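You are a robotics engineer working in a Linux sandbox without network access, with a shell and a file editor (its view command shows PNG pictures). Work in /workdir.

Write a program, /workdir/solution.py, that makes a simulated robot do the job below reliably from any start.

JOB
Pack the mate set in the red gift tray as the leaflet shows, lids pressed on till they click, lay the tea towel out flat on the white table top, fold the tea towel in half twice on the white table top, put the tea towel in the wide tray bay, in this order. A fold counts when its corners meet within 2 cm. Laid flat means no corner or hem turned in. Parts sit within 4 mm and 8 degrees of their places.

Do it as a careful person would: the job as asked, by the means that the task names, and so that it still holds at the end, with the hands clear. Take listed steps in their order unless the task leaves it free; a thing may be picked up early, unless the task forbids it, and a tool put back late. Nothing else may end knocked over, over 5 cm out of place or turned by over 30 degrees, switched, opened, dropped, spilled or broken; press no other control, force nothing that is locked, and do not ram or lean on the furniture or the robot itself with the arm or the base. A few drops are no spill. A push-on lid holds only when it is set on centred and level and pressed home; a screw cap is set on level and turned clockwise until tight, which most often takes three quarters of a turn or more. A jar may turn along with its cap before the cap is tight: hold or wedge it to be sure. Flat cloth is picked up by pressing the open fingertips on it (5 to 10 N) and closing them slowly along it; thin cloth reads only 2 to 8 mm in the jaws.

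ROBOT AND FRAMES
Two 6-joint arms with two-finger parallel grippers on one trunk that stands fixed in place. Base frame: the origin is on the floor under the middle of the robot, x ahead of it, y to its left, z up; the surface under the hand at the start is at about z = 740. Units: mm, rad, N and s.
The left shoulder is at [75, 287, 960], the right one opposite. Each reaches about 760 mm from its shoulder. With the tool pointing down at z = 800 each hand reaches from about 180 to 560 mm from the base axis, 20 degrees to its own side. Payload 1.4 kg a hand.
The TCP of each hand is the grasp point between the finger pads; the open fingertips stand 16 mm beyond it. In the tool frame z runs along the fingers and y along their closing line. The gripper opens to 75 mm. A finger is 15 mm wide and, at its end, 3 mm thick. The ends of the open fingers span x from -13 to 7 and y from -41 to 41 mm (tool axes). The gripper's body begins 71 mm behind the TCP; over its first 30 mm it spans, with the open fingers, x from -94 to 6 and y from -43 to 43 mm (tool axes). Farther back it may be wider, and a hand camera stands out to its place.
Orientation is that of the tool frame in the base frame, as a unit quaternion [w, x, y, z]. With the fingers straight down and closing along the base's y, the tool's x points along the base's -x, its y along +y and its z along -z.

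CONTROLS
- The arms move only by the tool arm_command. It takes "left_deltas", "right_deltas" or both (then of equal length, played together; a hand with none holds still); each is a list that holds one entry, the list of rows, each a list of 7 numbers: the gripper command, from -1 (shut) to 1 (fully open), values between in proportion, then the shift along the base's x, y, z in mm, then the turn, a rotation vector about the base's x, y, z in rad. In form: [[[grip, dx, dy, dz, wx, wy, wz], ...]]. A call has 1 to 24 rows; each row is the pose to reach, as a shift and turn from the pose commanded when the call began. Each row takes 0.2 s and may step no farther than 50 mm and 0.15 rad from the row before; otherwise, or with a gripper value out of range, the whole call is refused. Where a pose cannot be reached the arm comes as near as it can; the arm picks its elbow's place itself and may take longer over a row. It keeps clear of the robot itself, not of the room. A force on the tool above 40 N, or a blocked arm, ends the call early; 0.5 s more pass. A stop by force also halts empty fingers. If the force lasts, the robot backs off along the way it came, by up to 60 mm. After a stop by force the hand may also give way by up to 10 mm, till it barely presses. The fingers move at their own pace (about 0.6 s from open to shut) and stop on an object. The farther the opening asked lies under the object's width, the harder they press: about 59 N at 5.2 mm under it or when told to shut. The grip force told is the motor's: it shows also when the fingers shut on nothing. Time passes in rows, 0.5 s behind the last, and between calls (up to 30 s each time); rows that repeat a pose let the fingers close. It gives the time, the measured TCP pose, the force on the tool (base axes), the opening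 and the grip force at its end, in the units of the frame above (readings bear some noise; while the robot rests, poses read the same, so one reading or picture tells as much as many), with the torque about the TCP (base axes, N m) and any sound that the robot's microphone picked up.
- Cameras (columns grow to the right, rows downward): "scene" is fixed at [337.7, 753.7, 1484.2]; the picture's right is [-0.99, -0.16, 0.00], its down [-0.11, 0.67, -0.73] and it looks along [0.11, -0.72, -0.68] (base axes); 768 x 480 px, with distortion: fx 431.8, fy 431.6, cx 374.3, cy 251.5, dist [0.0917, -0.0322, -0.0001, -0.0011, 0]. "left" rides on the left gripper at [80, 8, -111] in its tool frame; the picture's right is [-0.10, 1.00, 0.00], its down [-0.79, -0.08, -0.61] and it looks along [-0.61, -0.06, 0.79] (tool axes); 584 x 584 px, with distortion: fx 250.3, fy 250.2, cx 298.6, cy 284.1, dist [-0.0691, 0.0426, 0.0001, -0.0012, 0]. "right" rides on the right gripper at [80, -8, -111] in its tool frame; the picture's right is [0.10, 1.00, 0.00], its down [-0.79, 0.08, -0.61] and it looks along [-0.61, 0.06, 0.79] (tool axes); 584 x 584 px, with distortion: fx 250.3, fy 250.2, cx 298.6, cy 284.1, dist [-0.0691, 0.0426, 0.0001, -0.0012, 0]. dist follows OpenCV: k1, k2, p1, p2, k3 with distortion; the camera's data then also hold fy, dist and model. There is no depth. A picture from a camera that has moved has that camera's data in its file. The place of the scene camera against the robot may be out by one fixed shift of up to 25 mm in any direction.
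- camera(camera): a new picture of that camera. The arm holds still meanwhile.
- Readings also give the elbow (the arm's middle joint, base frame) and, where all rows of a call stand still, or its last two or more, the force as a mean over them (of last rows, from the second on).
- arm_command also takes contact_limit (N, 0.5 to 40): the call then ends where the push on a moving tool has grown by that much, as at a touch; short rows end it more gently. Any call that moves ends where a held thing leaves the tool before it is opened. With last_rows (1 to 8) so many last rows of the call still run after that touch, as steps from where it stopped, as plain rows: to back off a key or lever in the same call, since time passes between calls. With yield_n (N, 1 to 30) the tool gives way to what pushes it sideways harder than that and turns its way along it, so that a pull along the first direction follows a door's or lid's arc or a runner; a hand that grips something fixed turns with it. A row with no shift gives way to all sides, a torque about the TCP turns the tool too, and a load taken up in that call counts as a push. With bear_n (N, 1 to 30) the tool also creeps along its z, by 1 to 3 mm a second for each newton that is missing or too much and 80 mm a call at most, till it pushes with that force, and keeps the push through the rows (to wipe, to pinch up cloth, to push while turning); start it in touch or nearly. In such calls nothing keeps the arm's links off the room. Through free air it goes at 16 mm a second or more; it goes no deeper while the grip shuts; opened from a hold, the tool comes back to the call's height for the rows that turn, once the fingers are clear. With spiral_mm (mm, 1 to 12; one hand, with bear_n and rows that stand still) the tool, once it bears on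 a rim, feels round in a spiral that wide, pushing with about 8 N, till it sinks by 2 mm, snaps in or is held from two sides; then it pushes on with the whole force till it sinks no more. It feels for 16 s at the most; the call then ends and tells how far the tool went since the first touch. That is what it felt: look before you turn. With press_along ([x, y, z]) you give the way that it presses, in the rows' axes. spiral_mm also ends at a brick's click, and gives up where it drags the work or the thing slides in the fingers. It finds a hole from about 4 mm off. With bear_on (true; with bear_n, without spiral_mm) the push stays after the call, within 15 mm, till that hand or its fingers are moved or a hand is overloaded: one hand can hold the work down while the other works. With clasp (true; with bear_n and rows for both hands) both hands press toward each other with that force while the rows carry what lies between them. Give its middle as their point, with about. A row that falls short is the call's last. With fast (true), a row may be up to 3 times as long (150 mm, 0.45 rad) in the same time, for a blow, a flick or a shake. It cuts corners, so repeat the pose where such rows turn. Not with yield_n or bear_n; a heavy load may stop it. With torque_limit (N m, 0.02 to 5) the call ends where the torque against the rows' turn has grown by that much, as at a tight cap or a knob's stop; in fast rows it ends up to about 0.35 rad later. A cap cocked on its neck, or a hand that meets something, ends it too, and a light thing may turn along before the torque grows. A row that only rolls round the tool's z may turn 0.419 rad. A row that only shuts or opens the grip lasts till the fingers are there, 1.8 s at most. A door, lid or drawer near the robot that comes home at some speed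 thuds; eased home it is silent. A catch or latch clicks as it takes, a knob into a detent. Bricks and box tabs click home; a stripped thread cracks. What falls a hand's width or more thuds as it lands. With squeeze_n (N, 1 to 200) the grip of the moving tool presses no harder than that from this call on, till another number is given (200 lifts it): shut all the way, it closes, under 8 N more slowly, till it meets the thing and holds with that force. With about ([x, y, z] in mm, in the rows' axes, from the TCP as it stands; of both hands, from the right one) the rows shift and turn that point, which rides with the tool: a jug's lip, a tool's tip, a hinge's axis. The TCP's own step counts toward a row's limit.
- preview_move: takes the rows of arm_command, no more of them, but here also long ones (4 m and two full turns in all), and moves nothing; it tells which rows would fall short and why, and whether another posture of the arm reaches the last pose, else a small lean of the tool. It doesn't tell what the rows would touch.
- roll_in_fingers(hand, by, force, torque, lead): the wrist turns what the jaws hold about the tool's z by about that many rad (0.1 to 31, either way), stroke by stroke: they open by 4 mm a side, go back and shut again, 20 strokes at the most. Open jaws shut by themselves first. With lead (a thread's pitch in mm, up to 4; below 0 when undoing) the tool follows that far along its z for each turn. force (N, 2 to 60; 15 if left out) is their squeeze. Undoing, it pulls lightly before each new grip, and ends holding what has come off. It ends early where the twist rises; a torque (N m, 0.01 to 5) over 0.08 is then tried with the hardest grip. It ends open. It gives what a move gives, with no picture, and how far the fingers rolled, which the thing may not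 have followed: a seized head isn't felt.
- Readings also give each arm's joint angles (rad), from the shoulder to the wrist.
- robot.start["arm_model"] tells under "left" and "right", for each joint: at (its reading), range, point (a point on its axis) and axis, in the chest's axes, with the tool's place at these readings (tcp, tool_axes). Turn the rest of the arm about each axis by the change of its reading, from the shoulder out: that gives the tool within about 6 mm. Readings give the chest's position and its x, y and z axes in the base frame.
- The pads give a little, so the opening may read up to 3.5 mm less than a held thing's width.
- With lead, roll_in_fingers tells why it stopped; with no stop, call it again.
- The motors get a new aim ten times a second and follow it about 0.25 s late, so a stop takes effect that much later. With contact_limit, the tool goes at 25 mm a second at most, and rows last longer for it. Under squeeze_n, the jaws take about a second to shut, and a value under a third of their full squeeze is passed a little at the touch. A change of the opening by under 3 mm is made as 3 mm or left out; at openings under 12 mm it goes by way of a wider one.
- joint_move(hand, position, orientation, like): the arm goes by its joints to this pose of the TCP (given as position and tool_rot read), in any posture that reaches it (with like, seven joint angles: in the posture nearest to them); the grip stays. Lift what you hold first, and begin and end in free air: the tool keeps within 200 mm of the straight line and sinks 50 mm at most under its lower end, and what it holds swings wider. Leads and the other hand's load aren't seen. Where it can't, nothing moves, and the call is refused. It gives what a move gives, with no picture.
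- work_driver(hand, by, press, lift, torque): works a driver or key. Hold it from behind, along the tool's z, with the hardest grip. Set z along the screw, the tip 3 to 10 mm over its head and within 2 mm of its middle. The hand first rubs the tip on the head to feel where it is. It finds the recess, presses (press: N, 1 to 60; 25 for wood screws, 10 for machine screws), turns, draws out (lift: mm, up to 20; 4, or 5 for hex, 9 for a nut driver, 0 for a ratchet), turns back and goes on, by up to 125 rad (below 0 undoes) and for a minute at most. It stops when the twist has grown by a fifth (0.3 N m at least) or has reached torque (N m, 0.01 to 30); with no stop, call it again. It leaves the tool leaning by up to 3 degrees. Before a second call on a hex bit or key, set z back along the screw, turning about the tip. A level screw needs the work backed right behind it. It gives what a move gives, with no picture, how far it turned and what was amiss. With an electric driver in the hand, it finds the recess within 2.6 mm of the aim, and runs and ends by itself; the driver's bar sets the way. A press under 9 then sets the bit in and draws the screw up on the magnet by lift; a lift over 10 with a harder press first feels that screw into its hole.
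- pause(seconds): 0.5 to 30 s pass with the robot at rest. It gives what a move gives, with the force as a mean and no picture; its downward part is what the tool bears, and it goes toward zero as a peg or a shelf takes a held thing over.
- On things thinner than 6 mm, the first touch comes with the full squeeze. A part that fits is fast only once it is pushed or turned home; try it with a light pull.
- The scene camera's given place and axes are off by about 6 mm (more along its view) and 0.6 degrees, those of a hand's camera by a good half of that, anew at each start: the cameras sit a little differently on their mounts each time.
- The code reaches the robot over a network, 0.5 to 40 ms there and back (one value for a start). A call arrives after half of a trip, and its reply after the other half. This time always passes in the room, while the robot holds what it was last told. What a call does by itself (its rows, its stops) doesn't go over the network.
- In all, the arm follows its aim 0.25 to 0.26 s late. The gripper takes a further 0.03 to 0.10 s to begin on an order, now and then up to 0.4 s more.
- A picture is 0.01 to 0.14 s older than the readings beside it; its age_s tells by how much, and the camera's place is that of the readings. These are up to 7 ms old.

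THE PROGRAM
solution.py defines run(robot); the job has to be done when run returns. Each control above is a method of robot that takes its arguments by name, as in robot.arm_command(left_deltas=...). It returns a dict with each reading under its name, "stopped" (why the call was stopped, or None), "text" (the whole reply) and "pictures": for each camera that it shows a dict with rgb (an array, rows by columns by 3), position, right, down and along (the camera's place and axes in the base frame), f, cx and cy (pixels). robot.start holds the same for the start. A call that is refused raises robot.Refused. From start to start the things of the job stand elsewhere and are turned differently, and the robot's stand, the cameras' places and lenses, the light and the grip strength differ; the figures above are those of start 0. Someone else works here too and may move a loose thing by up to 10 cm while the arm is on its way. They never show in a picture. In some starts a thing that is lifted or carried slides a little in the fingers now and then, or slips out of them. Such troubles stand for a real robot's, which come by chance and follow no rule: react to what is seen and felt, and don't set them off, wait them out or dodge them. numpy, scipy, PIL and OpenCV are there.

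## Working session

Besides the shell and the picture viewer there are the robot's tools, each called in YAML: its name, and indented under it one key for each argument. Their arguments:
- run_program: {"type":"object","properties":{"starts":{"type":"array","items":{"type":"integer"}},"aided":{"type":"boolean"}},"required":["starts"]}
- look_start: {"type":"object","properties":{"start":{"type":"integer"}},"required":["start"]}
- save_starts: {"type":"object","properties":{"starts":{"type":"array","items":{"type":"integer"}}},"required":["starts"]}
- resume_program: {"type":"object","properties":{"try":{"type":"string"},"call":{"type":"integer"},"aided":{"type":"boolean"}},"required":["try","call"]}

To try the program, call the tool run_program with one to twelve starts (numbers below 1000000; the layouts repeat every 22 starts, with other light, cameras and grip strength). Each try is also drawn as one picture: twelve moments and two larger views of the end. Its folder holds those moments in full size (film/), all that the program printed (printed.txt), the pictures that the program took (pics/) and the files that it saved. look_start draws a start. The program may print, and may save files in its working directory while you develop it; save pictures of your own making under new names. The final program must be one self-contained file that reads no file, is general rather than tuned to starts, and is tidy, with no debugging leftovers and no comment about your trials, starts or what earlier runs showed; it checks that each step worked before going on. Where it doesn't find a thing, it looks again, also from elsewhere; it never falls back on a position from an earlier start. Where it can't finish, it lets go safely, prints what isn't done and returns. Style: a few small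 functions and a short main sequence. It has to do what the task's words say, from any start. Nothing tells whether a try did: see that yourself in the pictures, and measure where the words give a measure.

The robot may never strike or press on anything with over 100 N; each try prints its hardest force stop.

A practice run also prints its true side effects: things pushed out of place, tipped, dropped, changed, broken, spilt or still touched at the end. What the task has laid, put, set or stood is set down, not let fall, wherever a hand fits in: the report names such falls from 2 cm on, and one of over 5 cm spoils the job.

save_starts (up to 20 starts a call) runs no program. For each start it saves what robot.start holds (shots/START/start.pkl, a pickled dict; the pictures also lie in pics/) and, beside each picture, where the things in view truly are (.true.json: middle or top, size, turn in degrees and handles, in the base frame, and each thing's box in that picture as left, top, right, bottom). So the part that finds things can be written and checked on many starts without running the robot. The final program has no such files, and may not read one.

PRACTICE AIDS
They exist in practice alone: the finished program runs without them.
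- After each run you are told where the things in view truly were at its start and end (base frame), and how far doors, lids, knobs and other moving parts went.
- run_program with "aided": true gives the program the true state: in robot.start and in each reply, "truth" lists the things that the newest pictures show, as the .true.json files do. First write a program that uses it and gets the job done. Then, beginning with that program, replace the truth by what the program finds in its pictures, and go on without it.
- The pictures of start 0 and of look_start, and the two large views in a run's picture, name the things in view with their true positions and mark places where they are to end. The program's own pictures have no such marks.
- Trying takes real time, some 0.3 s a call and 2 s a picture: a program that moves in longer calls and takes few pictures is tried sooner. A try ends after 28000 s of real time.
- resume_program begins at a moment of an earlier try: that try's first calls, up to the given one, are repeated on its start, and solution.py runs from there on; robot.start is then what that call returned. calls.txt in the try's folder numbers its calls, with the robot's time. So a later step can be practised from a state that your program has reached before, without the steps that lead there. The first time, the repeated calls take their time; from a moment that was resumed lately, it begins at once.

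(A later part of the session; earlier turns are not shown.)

View /workdir/v/a.png

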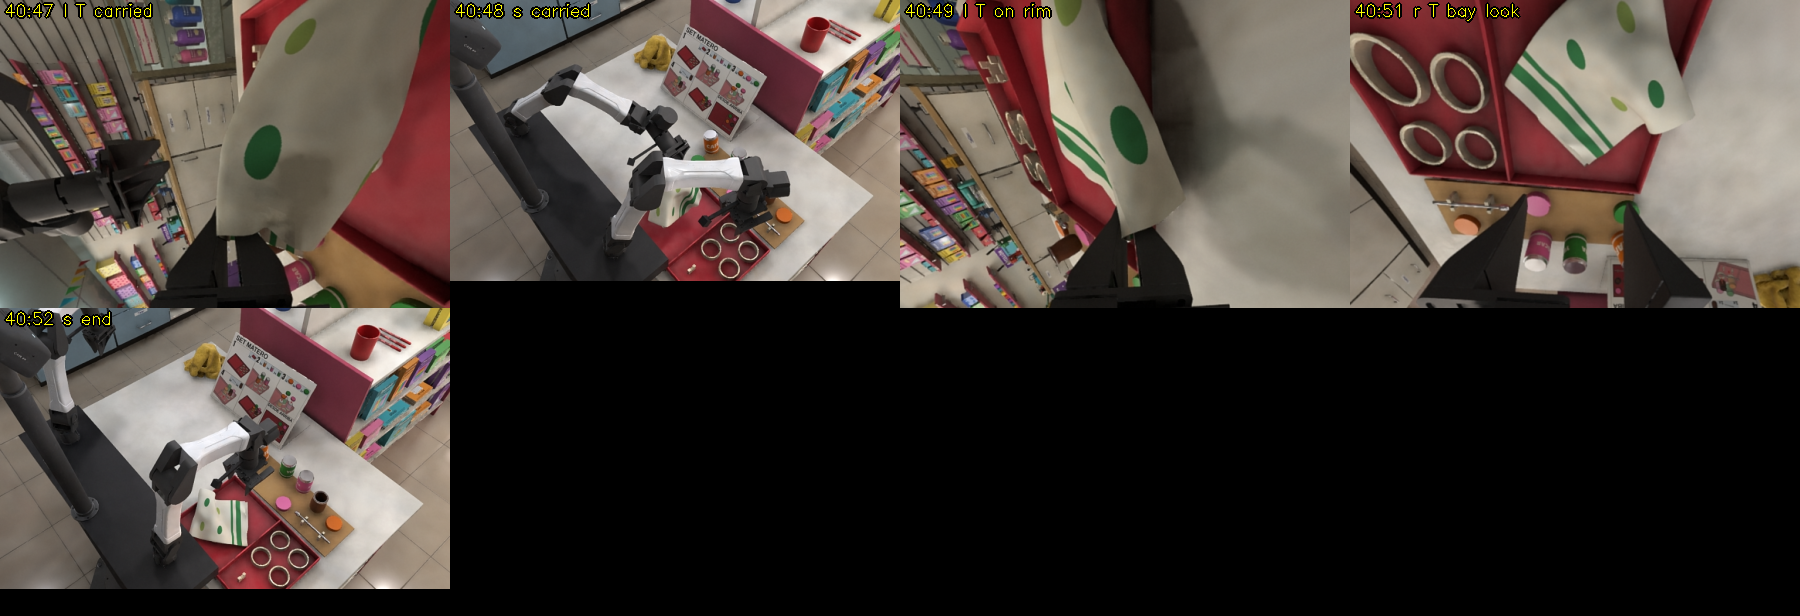

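```bash
cd /workdir; ls; wc -l src/*.py; cat build.py; cat src/core.py
```

```text
build.py
dev
pics
runs
shots
solution.py
src
start0
v
   288 src/core.py
    56 src/debug.py
    29 src/exp.py
   214 src/fold.py
    74 src/fold_v2.py
   145 src/fold_v3.py
   153 src/fold_v4.py
   152 src/fold_v5.py
   124 src/fold_v6.py
   189 src/fold_v7.py
   420 src/hands.py
   210 src/hands_old.py
   309 src/hands_v2.py
   380 src/hands_v3.py
   378 src/hands_v4.py
   370 src/hands_v5.py
   386 src/hands_v6.py
   386 src/hands_v7.py
   318 src/pack.py
   130 src/parts.py
    47 src/prim.py
    16 src/state.py
   154 src/towel.py
    89 src/towel_v2.py
   127 src/tray.py
   138 src/vision.py
    52 src/x1.py
    67 src/x10.py
    45 src/x11.py
    24 src/x12.py
    39 src/x13.py
    23 src/x14.py
    28 src/x15.py
     6 src/x16.py
     8 src/x17.py
     6 src/x18.py
     4 src/x19.py
    70 src/x2.py
     4 src/x20.py
     8 src/x21.py
    27 src/x22.py
    35 src/x23.py
    24 src/x24.py
    27 src/x25.py
    37 src/x26.py
     6 src/x27.py
     5 src/x28.py
     6 src/x29.py
    18 src/x3.py
    14 src/x4.py
    67 src/x5.py
    65 src/x6.py
    43 src/x7.py
    46 src/x8.py
    29 src/x9.py
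  6115 total
import sys
parts=sys.argv[1:]
src=''.join(open(f'src/{p}.py').read() for p in parts)
compile(src,'solution.py','exec')
open('solution.py','w').write(src)
"""Packs the mate set in the gift tray, then spreads, folds and packs the tea towel."""
from itertools import product

import cv2
import numpy as np
from scipy.cluster.hierarchy import fclusterdata
from scipy.interpolate import CubicSpline
from scipy.ndimage import map_coordinates
from scipy.optimize import least_squares
from scipy.spatial.distance import cdist, pdist
from scipy.spatial.transform import Rotation

TABLE = 740.0
UP = np.array([0.0, 0.0, 1.0])
DOWN = np.diag([-1.0, 1.0, -1.0])


class Trouble(Exception):
    """A step could not be done."""


# ---------------------------------------------------------------- geometry

def turn(rotvec):
    return cv2.Rodrigues(np.asarray(rotvec, float))[0]


def turn_vector(matrix):
    return Rotation.from_matrix(matrix).as_rotvec()


def about(axis, angle):
    return turn(np.eye(3)[axis] * angle)


def unit(v):
    v = np.asarray(v, float)
    return v / (np.linalg.norm(v, axis=-1, keepdims=True) + 1e-9)


def length(v):
    return np.linalg.norm(v, axis=-1)


def at(point, z):
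    return np.array([point[0], point[1], z], float)


def heading(v):
    return np.degrees(np.arctan2(v[1], v[0]))


def toward(degrees):
    return np.array([np.cos(np.radians(degrees)), np.sin(np.radians(degrees)), 0.0])


def wrap(degrees, period=360):
    return (degrees + period / 2) % period - period / 2


def placed(pose, points):
    """Points of a thing's own frame, for the thing at this pose. A pose is a point and a frame."""
    return pose[0] + np.asarray(points, float) @ pose[1].T


def joined(first, second):
    return placed(first, second[0]), first[1] @ second[1]


def undone(pose):
    return -pose[0] @ pose[1], pose[1].T


def camera_pose(picture):
    left, _, right = np.linalg.svd(np.transpose([picture["right"], picture["down"], picture["along"]]))
    return np.array(picture["position"], float), left @ right


def facing(yaw, tilt=0.0):
    """Fingers down, camera looking toward `yaw`, fingertips swung forward by `tilt` degrees."""
    return about(2, np.radians(yaw)) @ about(1, -np.radians(tilt)) @ DOWN


# ---------------------------------------------------------------- arms

JOINT_LOW = np.array([-2.4, -1.35, 0.62, -1.45, -1.4, -1.96])
JOINT_HIGH = np.array([2.4, 1.95, 2.75, 1.45, 1.4, 1.96])
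STIFFNESS = np.array([50.0, 75, 80, 10, 5, 5]) * 1000  # N mm per rad
LEANS = sorted(product(range(-48, 100, 3), range(-30, 31, 10), range(-90, 91, 15)), key=lambda angles: np.abs(angles) @ [1, 1.4, 2.5])
HAND_BALLS = np.array([(x, side * y, z, radius) for side in (1, -1) for x, y, z, radius in (
    (4, 35, 12, 4), (-4, 35, 12, 4), (2, 37, -3, 4), (-14, 37, -3, 4), (0, 40, -22, 7), (-26, 40, -22, 7),
    (-4, 46, -42, 10), (-38, 46, -42, 10), (-10, 30, -84, 17), (-45, 30, -84, 17), (-80, 30, -84, 17),
    (-20, 50, -115, 25), (-70, 50, -115, 25), (80, 14, -120, 28), (35, 0, -125, 25), (60, 0, -70, 6), (42, 0, -35, 6))])


def forward(q):
    """Pose of the TCP, from the foot of the arm, at the joint angles q."""
    frame = about(2, q[0])
    point = frame @ [20, 0, 0]
    for angle, link in ((q[1], [0, 0, 264]), (q[2] - np.pi / 2, [245, 0, 60]), (q[3] - np.pi / 2, [0, 0, -74])):
        frame = frame @ about(1, angle)
        point = point + frame @ link
    frame = frame @ about(0, q[4]) @ about(2, -q[5])
    return point + frame @ [-44, 0, -166], frame @ DOWN


def inverse(point, frame):
    """Joint angles for a pose of the TCP; beyond its reach the arm is taken as stretched."""
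    wrist = point - frame @ [44, 0, 166]
    swing = np.arctan2(wrist[1], wrist[0])
    local = about(2, -swing) @ frame
    pitch = np.arctan2(local[0, 2], -local[2, 2])
    out = np.hypot(wrist[0], wrist[1]) - 20 - 74 * np.sin(pitch)
    up = wrist[2] + 74 * np.cos(pitch)
    upper, fore = 264, np.hypot(245, 60)
    bend = np.arccos(np.clip((out ** 2 + up ** 2 - upper ** 2 - fore ** 2) / (2 * upper * fore), -1, 1))
    shoulder = np.arctan2(out, up) - np.arctan2(fore * np.sin(bend), upper + fore * np.cos(bend))
    elbow = bend + np.arctan2(60, 245)
    return np.array([swing, shoulder, elbow, np.pi - pitch - shoulder - elbow,
                     np.arcsin(np.clip(local[1, 2], -1, 1)), np.arctan2(local[1, 0], local[1, 1])])


def friction(q):
    """How far each joint stays behind its command."""
    return np.radians([0.22, max(0.52, 0.0018 * (length(forward(q)[0][:2]) - 40)), 0.48, 0.43, 0.33, 0.33])


def give(q):
    """How far each joint gives way to a push of 1 N from below."""
    return np.array([forward(q + step)[0][2] - forward(q)[0][2] for step in np.eye(6) * 0.001]) * 1000 / STIFFNESS


def off_base(pose):
    """How far the hand stays from the robot's base plate, which overhangs the table."""
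    x, y, z = placed(pose, HAND_BALLS[:, :3]).T
    return (length(np.maximum(np.c_[x - 163, np.abs(y) - 475, np.abs(z - 877) - 42], 0)) - HAND_BALLS[:, 3]).min()


class Arm:
    """One arm. Its poses are true ones: the readings, corrected by what its camera has seen."""

    def __init__(self, robot, name):
        self.robot, self.name = robot, name
        self.side = 1 if name == "left" else -1
        self.foot = np.array([60.0, 300.0 * self.side, 960.0])
        self.errors = np.zeros(12)  # joint offsets, shift of the foot, turn of the camera
        self.lens_shift = np.zeros(3)
        self.white = np.full(3, 190.0)
        self.lag = self.lead = self.strain = np.zeros(6)
        self.read(robot.start)
        self.gap = self.opening
        self.mount = joined(undone(self.pose()), camera_pose(robot.start["pictures"][name]))

    def read(self, reply):
        w, x, y, z = reply[self.name + "_tool_rot"]
        self.q = inverse(reply[self.name + "_position"] - self.foot, Rotation.from_quat([x, y, z, w]).as_matrix())
        self.opening, self.grip = reply[self.name + "_opening"], reply[self.name + "_grasp_force"]
        self.force = np.array(reply[self.name + "_wrist_force"], float)

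    def pose(self, q=None, errors=None):
        errors = self.errors if errors is None else errors
        point, frame = forward((self.q if q is None else q) + errors[:6])
        return point + self.foot + errors[6:9], frame

    def eye(self, q=None, errors=None):
        """The true pose of the hand's camera."""
        errors = self.errors if errors is None else errors
        return joined(self.pose(q, errors), (self.mount[0] + self.lens_shift, self.mount[1] @ turn(errors[9:])))

    @property
    def point(self):
        return self.pose()[0]

    @property
    def frame(self):
        return self.pose()[1]

    def joints(self, point, frame):
        return inverse(point - self.foot - self.errors[6:9], frame) - self.errors[:6]

    def reaches(self, point, frame, margin=0.0):
        q = self.joints(point, frame)
        return bool(np.all(q > JOINT_LOW + margin) and np.all(q < JOINT_HIGH - margin))

    def bearing(self, point):
        return heading(np.asarray(point)[:2] - self.foot[:2])

    def leaned(self, point, frame):
        """The frame, swung outward, sideways or round just far enough for the arm to reach the point."""
        axes = np.radians([toward(self.bearing(point) - 90), toward(self.bearing(point))])
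        for least, (*lean, spin) in product((0, -15), LEANS):
            swung = turn(lean @ axes) @ about(2, np.radians(spin)) @ frame
            if self.reaches(point, swung) and off_base((point, swung)) > least:
                return swung
        raise Trouble(f"the {self.name} hand cannot reach {np.round(point)}")

    def commands(self, poses, pushes):
        """Joint angles to command for these true poses and downward pushes, each joint led by its friction."""
        q, lag, result = self.q + self.strain, self.lag - self.strain, []
        for pose, push in zip(poses, pushes):
            goal = self.joints(*pose)
            self.strain = -push * give(goal) if push else np.zeros(6)
            lag = np.clip(lag + 8 * (goal + self.strain - q), -friction(goal), friction(goal))
            q = goal + self.strain
            result.append(q + lag)
        self.lead = lag
        return result

    def follow(self, reply, command, touching):
        """Takes in a reply and keeps track of how far the command leads each joint."""
        self.read(reply)
        self.lag, band = command - self.q, friction(self.q)
        if reply["stopped"] or not touching:
            self.lag = np.where(np.abs(self.lead) > 0.95 * band, self.lead, np.clip(self.lag, -band, band))
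            self.strain = np.zeros(6)


def between(start, end, share):
    """The pose that lies this share of the way from one pose to another."""
    return (start[0] + (end[0] - start[0]) * share,
            turn(turn_vector(end[1] @ start[1].T) * share) @ start[1])


def in_rows(paths, step):
    """Cuts paths of equally many poses into rows that are no longer than `step`."""
    here = {arm: arm.pose() for arm in paths}
    rows = {arm: [] for arm in paths}
    for index in range(len(next(iter(paths.values())))):
        count = max(max(length(path[index][0] - here[arm][0]) / step,
                        length(turn_vector(path[index][1] @ here[arm][1].T)) / 0.1) for arm, path in paths.items())
        count = max(1, int(np.ceil(count)))
        for arm, path in paths.items():
            for k in range(1, count + 1):
                point, frame = between(here[arm], path[index], k / count)
                rows[arm].append((point, frame if arm.reaches(point, frame, -0.05) else arm.leaned(point, frame)))
            here[arm] = path[index]
    return rows


def play(rows, gaps=None, pushes=None, **options):
    """Sends rows of true poses, optionally with finger gaps and downward pushes, in as many calls as it takes."""
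    count = len(next(iter(rows.values())))
    touching, pushes = pushes is not None, np.zeros(count) + (0 if pushes is None else pushes)
    for first in range(0, count, 24):
        deltas, last = {}, {}
        for arm, poses in rows.items():
            origin = previous = forward(arm.q + arm.lag)
            deltas[arm.name + "_deltas"] = [lines := []]
            for k, command in enumerate(arm.commands(poses[first:first + 24], pushes[first:])):
                pose = forward(command)
                size = max(length(pose[0] - previous[0]) / 49, length(turn_vector(pose[1] @ previous[1].T)) / 0.145)
                previous = pose = between(previous, pose, 1 / max(size / (3 if options.get("fast") else 1), 1))
                arm.gap = gaps[arm][first + k] if gaps and arm in gaps else arm.gap
                lines.append([float(v) for v in (np.clip(arm.gap / 37.5 - 1, -1, 1), *(pose[0] - origin[0]),
                                                 *turn_vector(pose[1] @ origin[1].T))])
            last[arm] = inverse(*previous)
        reply = arm.robot.arm_command(**deltas, **options)
        for arm in rows:
            arm.follow(reply, last[arm], touching)
        note(reply, rows, first, options)  #D
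        if reply["stopped"]:
            break
    return reply


def travel(paths, step=35.0, within=8.0, **options):
    """Moves one or both hands along their paths, and makes up for a miss at the end."""
    for _ in range(4):
        reply = play({arm: rows + rows[-1:] for arm, rows in in_rows(paths, step).items()}, **options)
        paths = {arm: path[-1:] for arm, path in paths.items()}
        if reply["stopped"] or all(length(arm.point - path[0][0]) < within for arm, path in paths.items()):
            break
    return reply


def move(arm, point, frame=None, **options):
    return travel({arm: [(np.asarray(point, float), arm.frame if frame is None else frame)]}, **options)


def fingers(gaps, rows=3, **options):
    """Takes the fingers of one or both hands to these gaps while the hands hold still."""
    return play({arm: [arm.pose()] * (rows + 1) for arm in gaps},
                {arm: [*np.linspace(arm.gap, gap, rows + 1)[1:], gap] for arm, gap in gaps.items()}, **options)


def ease(*arms):
    """Takes the push off hands that press on something."""
    return play({arm: [arm.pose()] * 4 for arm in arms}, pushes=0)
```

```bash
cd /workdir; cat src/vision.py src/tray.py
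```

```text
# ---------------------------------------------------------------- pictures

FINGER_INSIDE = np.array([[-6.0, 0, 15.7], [-31, 0, -19.3]])
FINGER_OUTSIDE = np.array([[6.0, 3.4, 11.9], [6, 7.4, -10.6], [6, 17.8, -35.2]])


def finger_edges(side, opening):
    """The inner and the outer edge of a finger as the camera sees them, in the tool's frame."""
    return [(edge + [0, opening / 2, 0]) * [1, side, 1] for edge in (FINGER_INSIDE, FINGER_OUTSIDE)]


class View:
    """A picture of a hand's camera. The table is about 1 in `rgb`; r, g and b are the logarithms."""

    def __init__(self, arm):
        reply = arm.robot.camera(camera=arm.name)
        picture = reply["pictures"][arm.name]
        point, frame = joined(camera_pose(picture), undone(arm.mount))
        arm.q = inverse(point - arm.foot, frame)
        keep(reply, arm.name, arm)  #D
        self.arm, self.q, self.eye, self.hand = arm, arm.q, arm.eye(), arm.pose()
        self.lens = np.array([[picture["f"], 0, picture["cx"]], [0, picture["fy"], picture["cy"]], [0, 0, 1]])
        self.distortion = np.array(picture["dist"], float)
        self.rgb = cv2.GaussianBlur(np.array(picture["rgb"], np.float32), (0, 0), 0.8) / np.float32(arm.white)
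        self.r, self.g, self.b = np.moveaxis(np.log(self.rgb + 0.02), 2, 0)
        self.free = self.beside_hand()

    def beside_hand(self):
        """Mask of the pixels that the hand does not cover."""
        covered = np.zeros(self.r.shape, np.uint8)
        for side in (1, -1):
            inside, outside = finger_edges(side, self.arm.opening)
            root = [outside[-1] + (outside[-1] - outside[-2]) * 1.2, inside[-1] + [0, 0, -20]]
            shape = self.project(placed(self.hand, np.vstack([inside[::-1], outside, root])))
            cv2.fillPoly(covered, [np.int32(shape)], 1)
        covered = cv2.dilate(covered, np.ones((7, 7)))
        covered[366:, 90:500] = covered[430:] = 1
        return np.pad(1 - covered[3:-3, 3:-3], 3)

    def project(self, points):
        local = placed(undone(self.eye), points)
        flat = local[..., :2] / np.maximum(local[..., 2:], 1.0)
        square = np.minimum((flat ** 2).sum(-1, keepdims=True), 4)
        k1, k2, p1, p2, _ = self.distortion
        bent = flat * (1 + k1 * square + k2 * square ** 2 + 2 * (flat @ [[p2], [p1]])) + square * [p2, p1]
        return bent * self.lens.diagonal()[:2] + self.lens[:2, 2]

    def ground(self, pixels, z=TABLE):
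        """The points at height z that these pixels show."""
        flat = cv2.undistortPoints(np.array(pixels, float).reshape(-1, 1, 2), self.lens, self.distortion)[:, 0]
        rays = np.c_[flat, np.ones(len(flat))] @ self.eye[1].T
        return self.eye[0] + rays * (z - self.eye[0][2]) / np.minimum(rays[:, 2:], -0.05)

    def tint(self, weights):
        return weights[0] * self.r + weights[1] * self.g + weights[2] * self.b

    def hide(self, points):
        """Leaves out the part of the picture that the hull of these points covers."""
        ahead = points[placed(undone(self.eye), points)[:, 2] > 15]
        if len(ahead):
            cv2.fillConvexPoly(self.free, cv2.convexHull(np.int32(self.project(ahead))), 0)

    def shows(self, points):
        return sample(self.free, self.project(points), 0) > 0


def sample(layer, pixels, order=1):
    return map_coordinates(layer, [pixels[..., 1], pixels[..., 0]], order=order)


def ramp(value, low, high):
    return np.clip((value - low) / (high - low), 0, 1)


def line(start, end, count):
    return np.linspace(start, end, count, dtype=float)


def circle(centre, radius, start=0, end=350, count=36):
    angles = np.radians(np.linspace(start, end, count))
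    return centre + radius * np.c_[np.cos(angles), np.sin(angles), 0 * angles]


def find_edge(view, points, layer, reach):
    """Looks across a curve for the step at which the layer rises toward the curve's left."""
    pixels = view.project(points)
    normals = unit(np.gradient(pixels, axis=0)[:, ::-1] * [1, -1])
    offsets = np.arange(-reach - 1.5, reach + 1.51, 0.5)
    across = pixels[:, None] + normals[:, None] * offsets[:, None]
    values, free = sample(layer, across), sample(view.free, across, 0)
    colours = np.dstack([sample(view.rgb[..., channel], across) for channel in range(3)])
    rise = (values[:, 4:] - values[:, :-4]) * free[:, 4:] * free[:, :-4]
    change = length(colours[:, 4:] - colours[:, :-4])
    near = np.abs(np.arange(rise.shape[1]) - rise.argmax(1)[:, None]) <= 2
    best, each = (change * near)[:, 1:-1].argmax(1) + 1, np.arange(len(points))
    before, peak, after = (change[each, best + k] for k in (-1, 0, 1))
    offset = offsets[best + 2] + np.clip((after - before) / (4 * (2 * peak - before - after) + 1e-9), -0.25, 0.25)
    good = (rise[each, best] > 0.1) & (free[each, best - 1] * free[each, best + 5] > 0) & view.shows(points)
    return pixels + normals * offset[:, None], normals * good[:, None]


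def fit(views, outline, guess, spread, reaches=(8, 4, 2)):
    """Moves a thing's pose until its outline lies on the edges in the pictures.

    `outline(view, eye)` gives curves in the thing's own frame, each with the layer to look in.
    `spread` tells how far the pose may be from the guess: three shifts in mm and three turns in degrees.
    Returns the pose and the share of the outline that was found."""
    def pose_for(x):
        return joined(guess, ((x * spread)[:3], turn(np.radians(x * spread)[3:])))

    def misses(x):
        pose = pose_for(x)
        return np.concatenate([((view.project(placed(pose, points)) - pixels) * normals).sum(1)
                               for view, points, pixels, normals in found] + [2 * x])

    x = np.zeros(6)
    for reach in reaches:
        pose, found = pose_for(x), []
        for view in views:
            curves = outline(view, placed(undone(pose), view.eye[0]))
            edges = [(points, *find_edge(view, placed(pose, points), layer, reach)) for points, layer in curves]
            found.append((view, *map(np.vstack, zip(*edges))))
        x = least_squares(misses, x, loss="soft_l1", f_scale=max(0.4, reach / 8), max_nfev=12).x
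    hit = np.concatenate([normals.any(1) for *_, normals in found]) & (np.abs(misses(x)[:-6]) < 1.2)
    shown = sum(view.shows(placed(pose, points)).sum() for view, points, *_ in found)
    FITS.append((found, hit))  #D
    return pose_for(x), hit.sum() / max(shown, min(len(hit) * 0.6, 100))


def largest_patch(mask):
    count, labels, stats, _ = cv2.connectedComponentsWithStats(np.uint8(mask), connectivity=4)
    return labels == 1 + stats[1:, 4].argmax() if count > 1 else labels > 0


def pixels_of(mask):
    return np.argwhere(mask)[:, ::-1]


# ---------------------------------------------------------------- the tray, and the arms' errors

TRAY_HALF = np.array([150.0, 212.5, 0.0])
TRAY_CORNERS = TRAY_HALF * [[1, 1, 0], [-1, 1, 0], [-1, -1, 0], [1, -1, 0]]
TRAY_FLOOR, TRAY_RIM, RING_TOP, CLIP_TOP = 5.0, 30.5, 26.2, 32.8
RINGS = {"green": (95, -82), "pink": (95, -166), "orange": (5, -82), "cup": (5, -166)}
RING_SIZE = 33.2, 28.2
CLIPS = [(-90, -90.2), (-90, -165.2)]
TRAY_LOOKS = {"right": [(-70, 0, 250, 0, 0), (-30, 20, 230, -85, 0), (-50, 10, 230, -30, 10), (-20, -40, 220, 35, 12),
                        (-10, -20, 260, 5, 15)],
              "left": [(-30, 250, 220, -75, 22), (-50, 200, 210, -50, 20), (30, 210, 190, -100, 22), (0, 160, 220, -75, 20),
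                       (20, 280, 240, -85, 30)]}
BAY = np.array([0.0, 89.0, TRAY_FLOOR])


def tray_red(view):
    return (view.r - view.g > 0.55) & (view.g - view.b < 0.22) & (view.g - view.b > -0.4) & (view.free > 0)


def tray_sides(eye, layer):
    """The tray's silhouette: the foot of the sides that face the eye, the rim of the others."""
    curves = []
    for start, end in zip(TRAY_CORNERS, np.roll(TRAY_CORNERS, -1, 0)):
        middle = (start + end) / 2
        height = 1 if (eye - middle) @ middle > 0 else TRAY_RIM
        curves.append((line(start, end, 42)[1:-1] + height * UP, layer))
    return curves


def tray_outline(view, eye):
    bright, red = view.rgb[..., 1] * 1.5, view.r - view.g
    curves = tray_sides(eye, red)
    for ring in RINGS.values():
        front, top = heading(eye[:2] - ring), at(ring, RING_TOP)
        curves += [(circle(top, RING_SIZE[0]), bright), (circle(top, RING_SIZE[1])[::-1], bright),
                   (circle(at(ring, TRAY_FLOOR), RING_SIZE[0], front - 60, front + 60, 10), -red)]
    for clip in CLIPS:
        for side in (1, -1):
            for start, end in (([15.8, -1.5], [15.8, 1.5]), ([12, 4.2], [9, 4.2]), ([9, -4.2], [12, -4.2])):
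                curves.append((at(clip, CLIP_TOP) + side * line(at(start, 0), at(end, 0), 2), bright))
    return curves


def find_tray(view, near, least=0.65):
    """The tray's pose from a picture that shows most of it within a hand's length of this point, or None."""
    steps = np.arange(-400, 401, 5.0)
    spots = np.stack(np.meshgrid(steps, steps, [0], indexing="ij"), -1)[:, :, 0]
    red = sample((tray_red(view) - 0.4) * view.free, view.project(at(near, TABLE + 25) + spots)).astype(np.float32)
    best = []
    for yaw in np.radians(np.arange(-24, 25, 4)):
        beyond = (np.abs(spots[26:-26, 26:-26] @ about(2, yaw)) - TRAY_HALF)[..., :2].max(-1)
        score = cv2.matchTemplate(red, np.float32(np.where(beyond < 0, 1, -1.0 * (beyond < 35))), cv2.TM_CCORR)
        best.append((score.max(), yaw, steps[54 + np.array(np.unravel_index(score.argmax(), score.shape))]))
    _, yaw, shift = max(best, key=lambda entry: entry[0])
    spread, smooth = [30, 30, 20, 5, 5, 5], cv2.blur(np.float32(tray_red(view)), (5, 5))
    guess = at(near[:2] + shift, TABLE), about(2, yaw)
    guess, _ = fit([view], lambda _, eye: tray_sides(eye, smooth), guess, spread, (24, 12))
    pose, share = fit([view], tray_outline, guess, spread, (10, 6, 3, 2))
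    return pose if share > least else None


def finger_outline(view, _):
    dark, curves = -2 * view.rgb[..., 0], []
    for side in (1, -1):
        inside, outside = finger_edges(side, view.arm.opening)
        for points in (line(*inside[::-1], 12), line(*outside[:2], 10)[1:-1], line(*outside[1:], 8)[1:]):
            curves.append((points[::-side], dark))
    return curves


def calibrate_camera(arm, views):
    """Finds the camera's place from where it sees the fingers, and its white from the table."""
    shifts, whites = [], []
    for view in views:
        free, view.free = view.free, np.ones_like(view.free)
        pose, share = fit([view], finger_outline, view.hand, [4, 4, 4, 0.5, 0.5, 0.5], (10, 4, 2))
        view.free = free
        shifts += [placed(undone(view.hand), pose[0])] * int(1 + 10 * share ** 4)
        pale = view.rgb[(view.rgb.max(2) < 1.22 * view.rgb.min(2)) & (free > 0) & (view.rgb.max(2) < 1.3)]
        whites.append(pale[pale[:, 1] > np.percentile(pale[:, 1], 50)])
    arm.lens_shift = arm.lens_shift - np.median(shifts, 0)
    arm.white = arm.white * np.median(np.vstack(whites), 0)


def calibrate_arm(arm, sightings, tray):
    """Finds the arm's errors, and the tray's pose unless given, from (joint angles, tray as the camera saw it)."""
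    spread = np.r_[np.radians([1, 1, 1, 3, 3, 3]), 10, 10, 10, np.radians([0.4] * 3)]

    def tray_for(x):
        return tray or (at(x[12:14] * 300, TABLE), about(2, x[14] / 10))

    def misses(x):
        return np.array([(placed(joined(arm.eye(q, x[:12] * spread), seen), TRAY_CORNERS)
                          - placed(tray_for(x), TRAY_CORNERS)).ravel() for q, seen in sightings])

    x, scatter = np.zeros(15), np.full((len(sightings), 1), 10.0)
    for _ in range(4):
        x = least_squares(lambda x: np.r_[(misses(x) / scatter).ravel(), x], x).x
        scatter = 2.5 + (misses(x) ** 2).mean(1, keepdims=True) / 2.5
    arm.errors = x[:12] * spread
    return tray_for(x), np.abs(misses(x)).max(1)


def look_from(arm, point, yaw, tilt):
    move(arm, point, arm.leaned(point, facing(yaw, tilt)), step=45, within=30)
    return View(arm)


def calibrate(arm, tray=None):
    """Looks at the tray from several sides and learns the arm's errors from it. Returns the tray's pose."""
    centre = tray[0] if tray else np.array([330.0, -340.0, TABLE])
    views, sightings = [], []
    for *offset, yaw, tilt in TRAY_LOOKS[arm.name] * 2:
        views.append(look_from(arm, centre + offset, yaw, tilt))
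        seen = find_tray(views[-1], centre)
        say('tray', seen and seen[0], FITS[-1][1].sum() if FITS else '')  #D
        if seen:
            sightings.append((views[-1].q, joined(undone(views[-1].eye), seen)))
            centre = calibrate_arm(arm, sightings, tray)[0][0]
        if len(sightings) == 4:
            calibrate_camera(arm, views)
            found, misses = calibrate_arm(arm, sightings, tray)
            say('cal', found[0], np.degrees(arm.errors[:6]), arm.errors[6:9], arm.lens_shift, misses)  #D
            return found
    raise Trouble(f"the {arm.name} camera does not find the tray")
```

```bash
cd /workdir; cat src/towel.py
```

```text
# ---------------------------------------------------------------- seeing the towel

TOWEL = np.array([460.0, 345.0])
CLOTH = TABLE + 2
GREEN = (-1, 2, -1)
STRIPES = (18.6, 34.6), (46.0, 53.0)
DOTS = np.array([(x, y, 0) for x in np.linspace(101.5, 358.5, 5) for y in np.linspace(48, 297, 4)])
DOT_RADII = np.array([8.2, 15.8, 0])


def greens(view):
    mask = (view.tint(GREEN) > 0.42) & (view.g - view.r > -0.03) & (view.g - view.b > 0.12) & (view.g > -1.9)
    return cv2.medianBlur(np.uint8(mask), 3) & view.free


def green_points(view):
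    """Points of the towel's stripes and dots, as they lie on the table."""
    pixels = pixels_of(greens(view))
    points = view.ground(pixels, CLOTH) if len(pixels) else np.zeros((0, 3))
    points = points[(np.abs(points[:, :2] - [390, 100]) < [270, 560]).all(1)]
    if len(points) < 30:
        return points[:0]
    points = points[::1 + len(points) // 1000]
    groups = fclusterdata(points, 85, "distance")
    return points[groups == np.bincount(groups).argmax()]


def stripe_end(view, near, outward, reach):
    """The outer end of the largest piece of stripe near a point, and the direction along it from there; or None."""
    mask = greens(view)
    pixels = pixels_of(mask)
    if len(pixels):
        mask[tuple(pixels[length(view.ground(pixels, CLOTH) - near) > reach].T[::-1])] = 0
    pixels = pixels_of(largest_patch(mask))
    if len(pixels) < 200:
        return None
    points = view.ground(pixels, CLOTH + 8)
    apart = length(points - points[(points @ outward).argmax()])
    last, piece = points[apart < 24], points[apart < 60]
    inward = np.linalg.eigh(np.cov(piece.T))[1][:, 2]
    inward *= np.sign(inward @ (piece.mean(0) - last.mean(0)) + 1e-9)
    return last.mean(0) + inward * np.percentile((last - last.mean(0)) @ inward, 3), inward


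def corner_outline(view, eye):
    """A corner's own x runs along the long edge and its y along the short one."""
    curves = [DOTS[0] + circle(0, 1, 0, 340, 16) * DOT_RADII]
    for low, high in STRIPES:
        curves += [line([low, 95, 0], [low, 32, 0], 9), line([high, 32, 0], [high, 95, 0], 9)]
    layer = view.tint(GREEN)
    return [(points if eye[2] > 0 else points[::-1], layer) for points in curves]


def dots_in(view, height=CLOTH):
    """The middle of each dot in the picture, with the heading of its short axis."""
    count, labels = cv2.connectedComponents(greens(view))
    for label in range(1, count):
        points = view.ground(pixels_of(labels == label), height)
        if len(points) > 15:
            sizes, axes = np.linalg.eigh(np.cov(points[:, :2].T))
            if np.all(np.abs(2 * np.sqrt(np.abs(sizes)) - DOT_RADII[:2]) < [4, 6]):
                yield points.mean(0), heading(axes[:, 0])


def by_dots(view, pose, spot, height=CLOTH):
    """A corner's pose, corrected so that the dots near this spot of the towel lie where they are seen; or None."""
    seen = np.array([middle for middle, _ in dots_in(view, height)]).reshape(-1, 3)
    seen = seen[(cdist(seen, placed(pose, DOTS)).min(1) < 28) & (length(seen - placed(pose, spot)) < 165)]
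    if len(seen) < 2:
        return None
    expected = placed(pose, DOTS[cdist(seen, placed(pose, DOTS)).argmin(1)])
    first, second = (points - points.mean(0) for points in (expected, seen))
    swing = about(2, np.arctan2(np.cross(first, second)[:, 2].sum(), (first * second).sum()))
    say('dots', len(seen), seen.mean(0) - expected.mean(0), length(first @ swing.T - second).max().round(1))  #D
    return seen.mean(0) + swing @ (pose[0] - expected.mean(0)), swing @ pose[1]


def corners_in(view, stacked=False):
    """The poses of the corners that lie open. In a stack, stripes of a lower layer may show beyond a corner."""
    green, found = greens(view), []
    stripe = line([26.6, 35, 0], [26.6, 90, 0], 8)
    beyond = np.array([[x, -y - 24 * stacked, 0] for x in range(6, 47, 5) for y in (8, 15)])

    def covered(pose, points, mask=green):
        return sample(mask, view.project(placed(pose, points)), 0).mean()

    for (middle, yaw), swing, flip in product(dots_in(view), (0, 180), (0, np.pi)):
        frame = about(2, np.radians(yaw + swing)) @ about(0, flip)
        guess = middle - frame @ DOTS[0], frame
        if covered(guess, stripe) > 0.3 and covered(guess, beyond) < 0.5:
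            scale = 250 / length(guess[0] - view.eye[0])
            pose, share = fit([view], corner_outline, guess, [6, 6, 4, 3, 3, 5], (round(9 * scale), round(1 + 3 * scale), 2))
            SCORE.append((pose[0], round(share, 2), covered(pose, stripe), round(covered(pose, beyond, view.free - green), 2)))  #D
            if share > 0.68 and covered(pose, stripe) > 0.7 and covered(pose, beyond, view.free - green) > 0.9:
                frame = about(2, np.radians(heading(pose[1][:, 0]))) @ about(0, np.pi * (pose[1][2, 2] < 0))
                found.append((view.ground(view.project(pose[0]), CLOTH + 3 * stacked)[0], frame))
    return found


def hem_shows(view, corner):
    """Tells whether the wide stripe runs right up to where this corner's hem should be."""
    x, y, _ = placed(undone(corner), view.ground(pixels_of(greens(view)), CLOTH)).T
    stripe = y[(np.abs(x - 27) < 14) & (np.abs(y - 20) < 45)]
    say('hem', corner[0][:2], len(stripe) and np.percentile(stripe, 3).round(1))  #D
    return len(stripe) > 20 and np.percentile(stripe, 3) < 15


def corner_near(corners, point, reach):
    """The corner nearest to a point, or None if there is none within reach."""
    apart = [length((pose[0] - point)[:2]) for pose in corners]
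    return corners[np.argmin(apart)] if corners and min(apart) < reach else None


def table_edge(view, near, reach):
    """The y of the table's left edge abreast of a point, looked for within reach of it."""
    steps, best = np.arange(-reach, reach + 1.0), []
    x, y = np.meshgrid(np.arange(-150, 151, 5.0), steps, indexing="ij")
    plain = view.free & (1 - cv2.dilate(greens(view), np.ones((7, 7))))
    for slope in np.linspace(-0.04, 0.04, 9):
        pixels = view.project(at(near, TABLE) + np.dstack([x, y + slope * x, 0 * x]))
        light, free = sample(view.g + view.b, pixels), sample(plain, pixels, 0)
        fall = (np.clip(light[:, :-6] - light[:, 6:], -0.3, 0.6) * free[:, :-6] * free[:, 6:]).sum(0)
        fall = np.convolve(fall, [1, 2, 3, 2, 1], "same")
        best.append((fall.max(), near[1] + steps[fall.argmax() + 3]))
    return max(best)[1]


def patches(view, height):
    """The green patches of a picture, largest first, as points at this height."""
    count, labels, stats, _ = cv2.connectedComponentsWithStats(greens(view), connectivity=4)
    return [view.ground(pixels_of(labels == label), height) for label in 1 + np.argsort(-stats[1:, 4]) if stats[label, 4] > 15]


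def end_near(view, guess, height=CLOTH + 6):
    """An end of the folded towel, as its wide stripe shows it: the middle of its hem, with x pointing inward. Or None."""
    for points in patches(view, height):
        along = np.linalg.eigh(np.cov(points.T))[1][:, 2]
        inward = np.cross(along, UP) * np.sign(np.cross(along, UP) @ guess[1][:, 0])
        low, high = np.percentile((points - points.mean(0)) @ along, [0.3, 99.7])
        hem = at(points.mean(0) + along * (low + high) / 2 - inward * np.mean(STRIPES[0]), CLOTH)
        if high - low > 110 and length(hem - guess[0]) < 90 and inward @ guess[1][:, 0] > 0.8:
            say('RESULT end', hem, round(heading(inward)), 'width', round(high - low), 'prior', guess[0][:2], round(heading(guess[1][:, 0])))  #D
            return hem, about(2, np.radians(heading(inward)))
    say('RESULT end None')  #D
    return None


def lower_hem(view, tip, side):
    """The x of the lower layer's hem, whose stripe shows on the outer side of the fingertips; or None."""
    points = view.ground(pixels_of(greens(view)), CLOTH) - tip
    points = points[(np.abs(points[:, 0] - 30) < 90) & (np.abs(points[:, 1] * side - 24) < 26)]
    return tip[0] + np.percentile(points[:, 0], 99) if len(points) > 40 else None
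```

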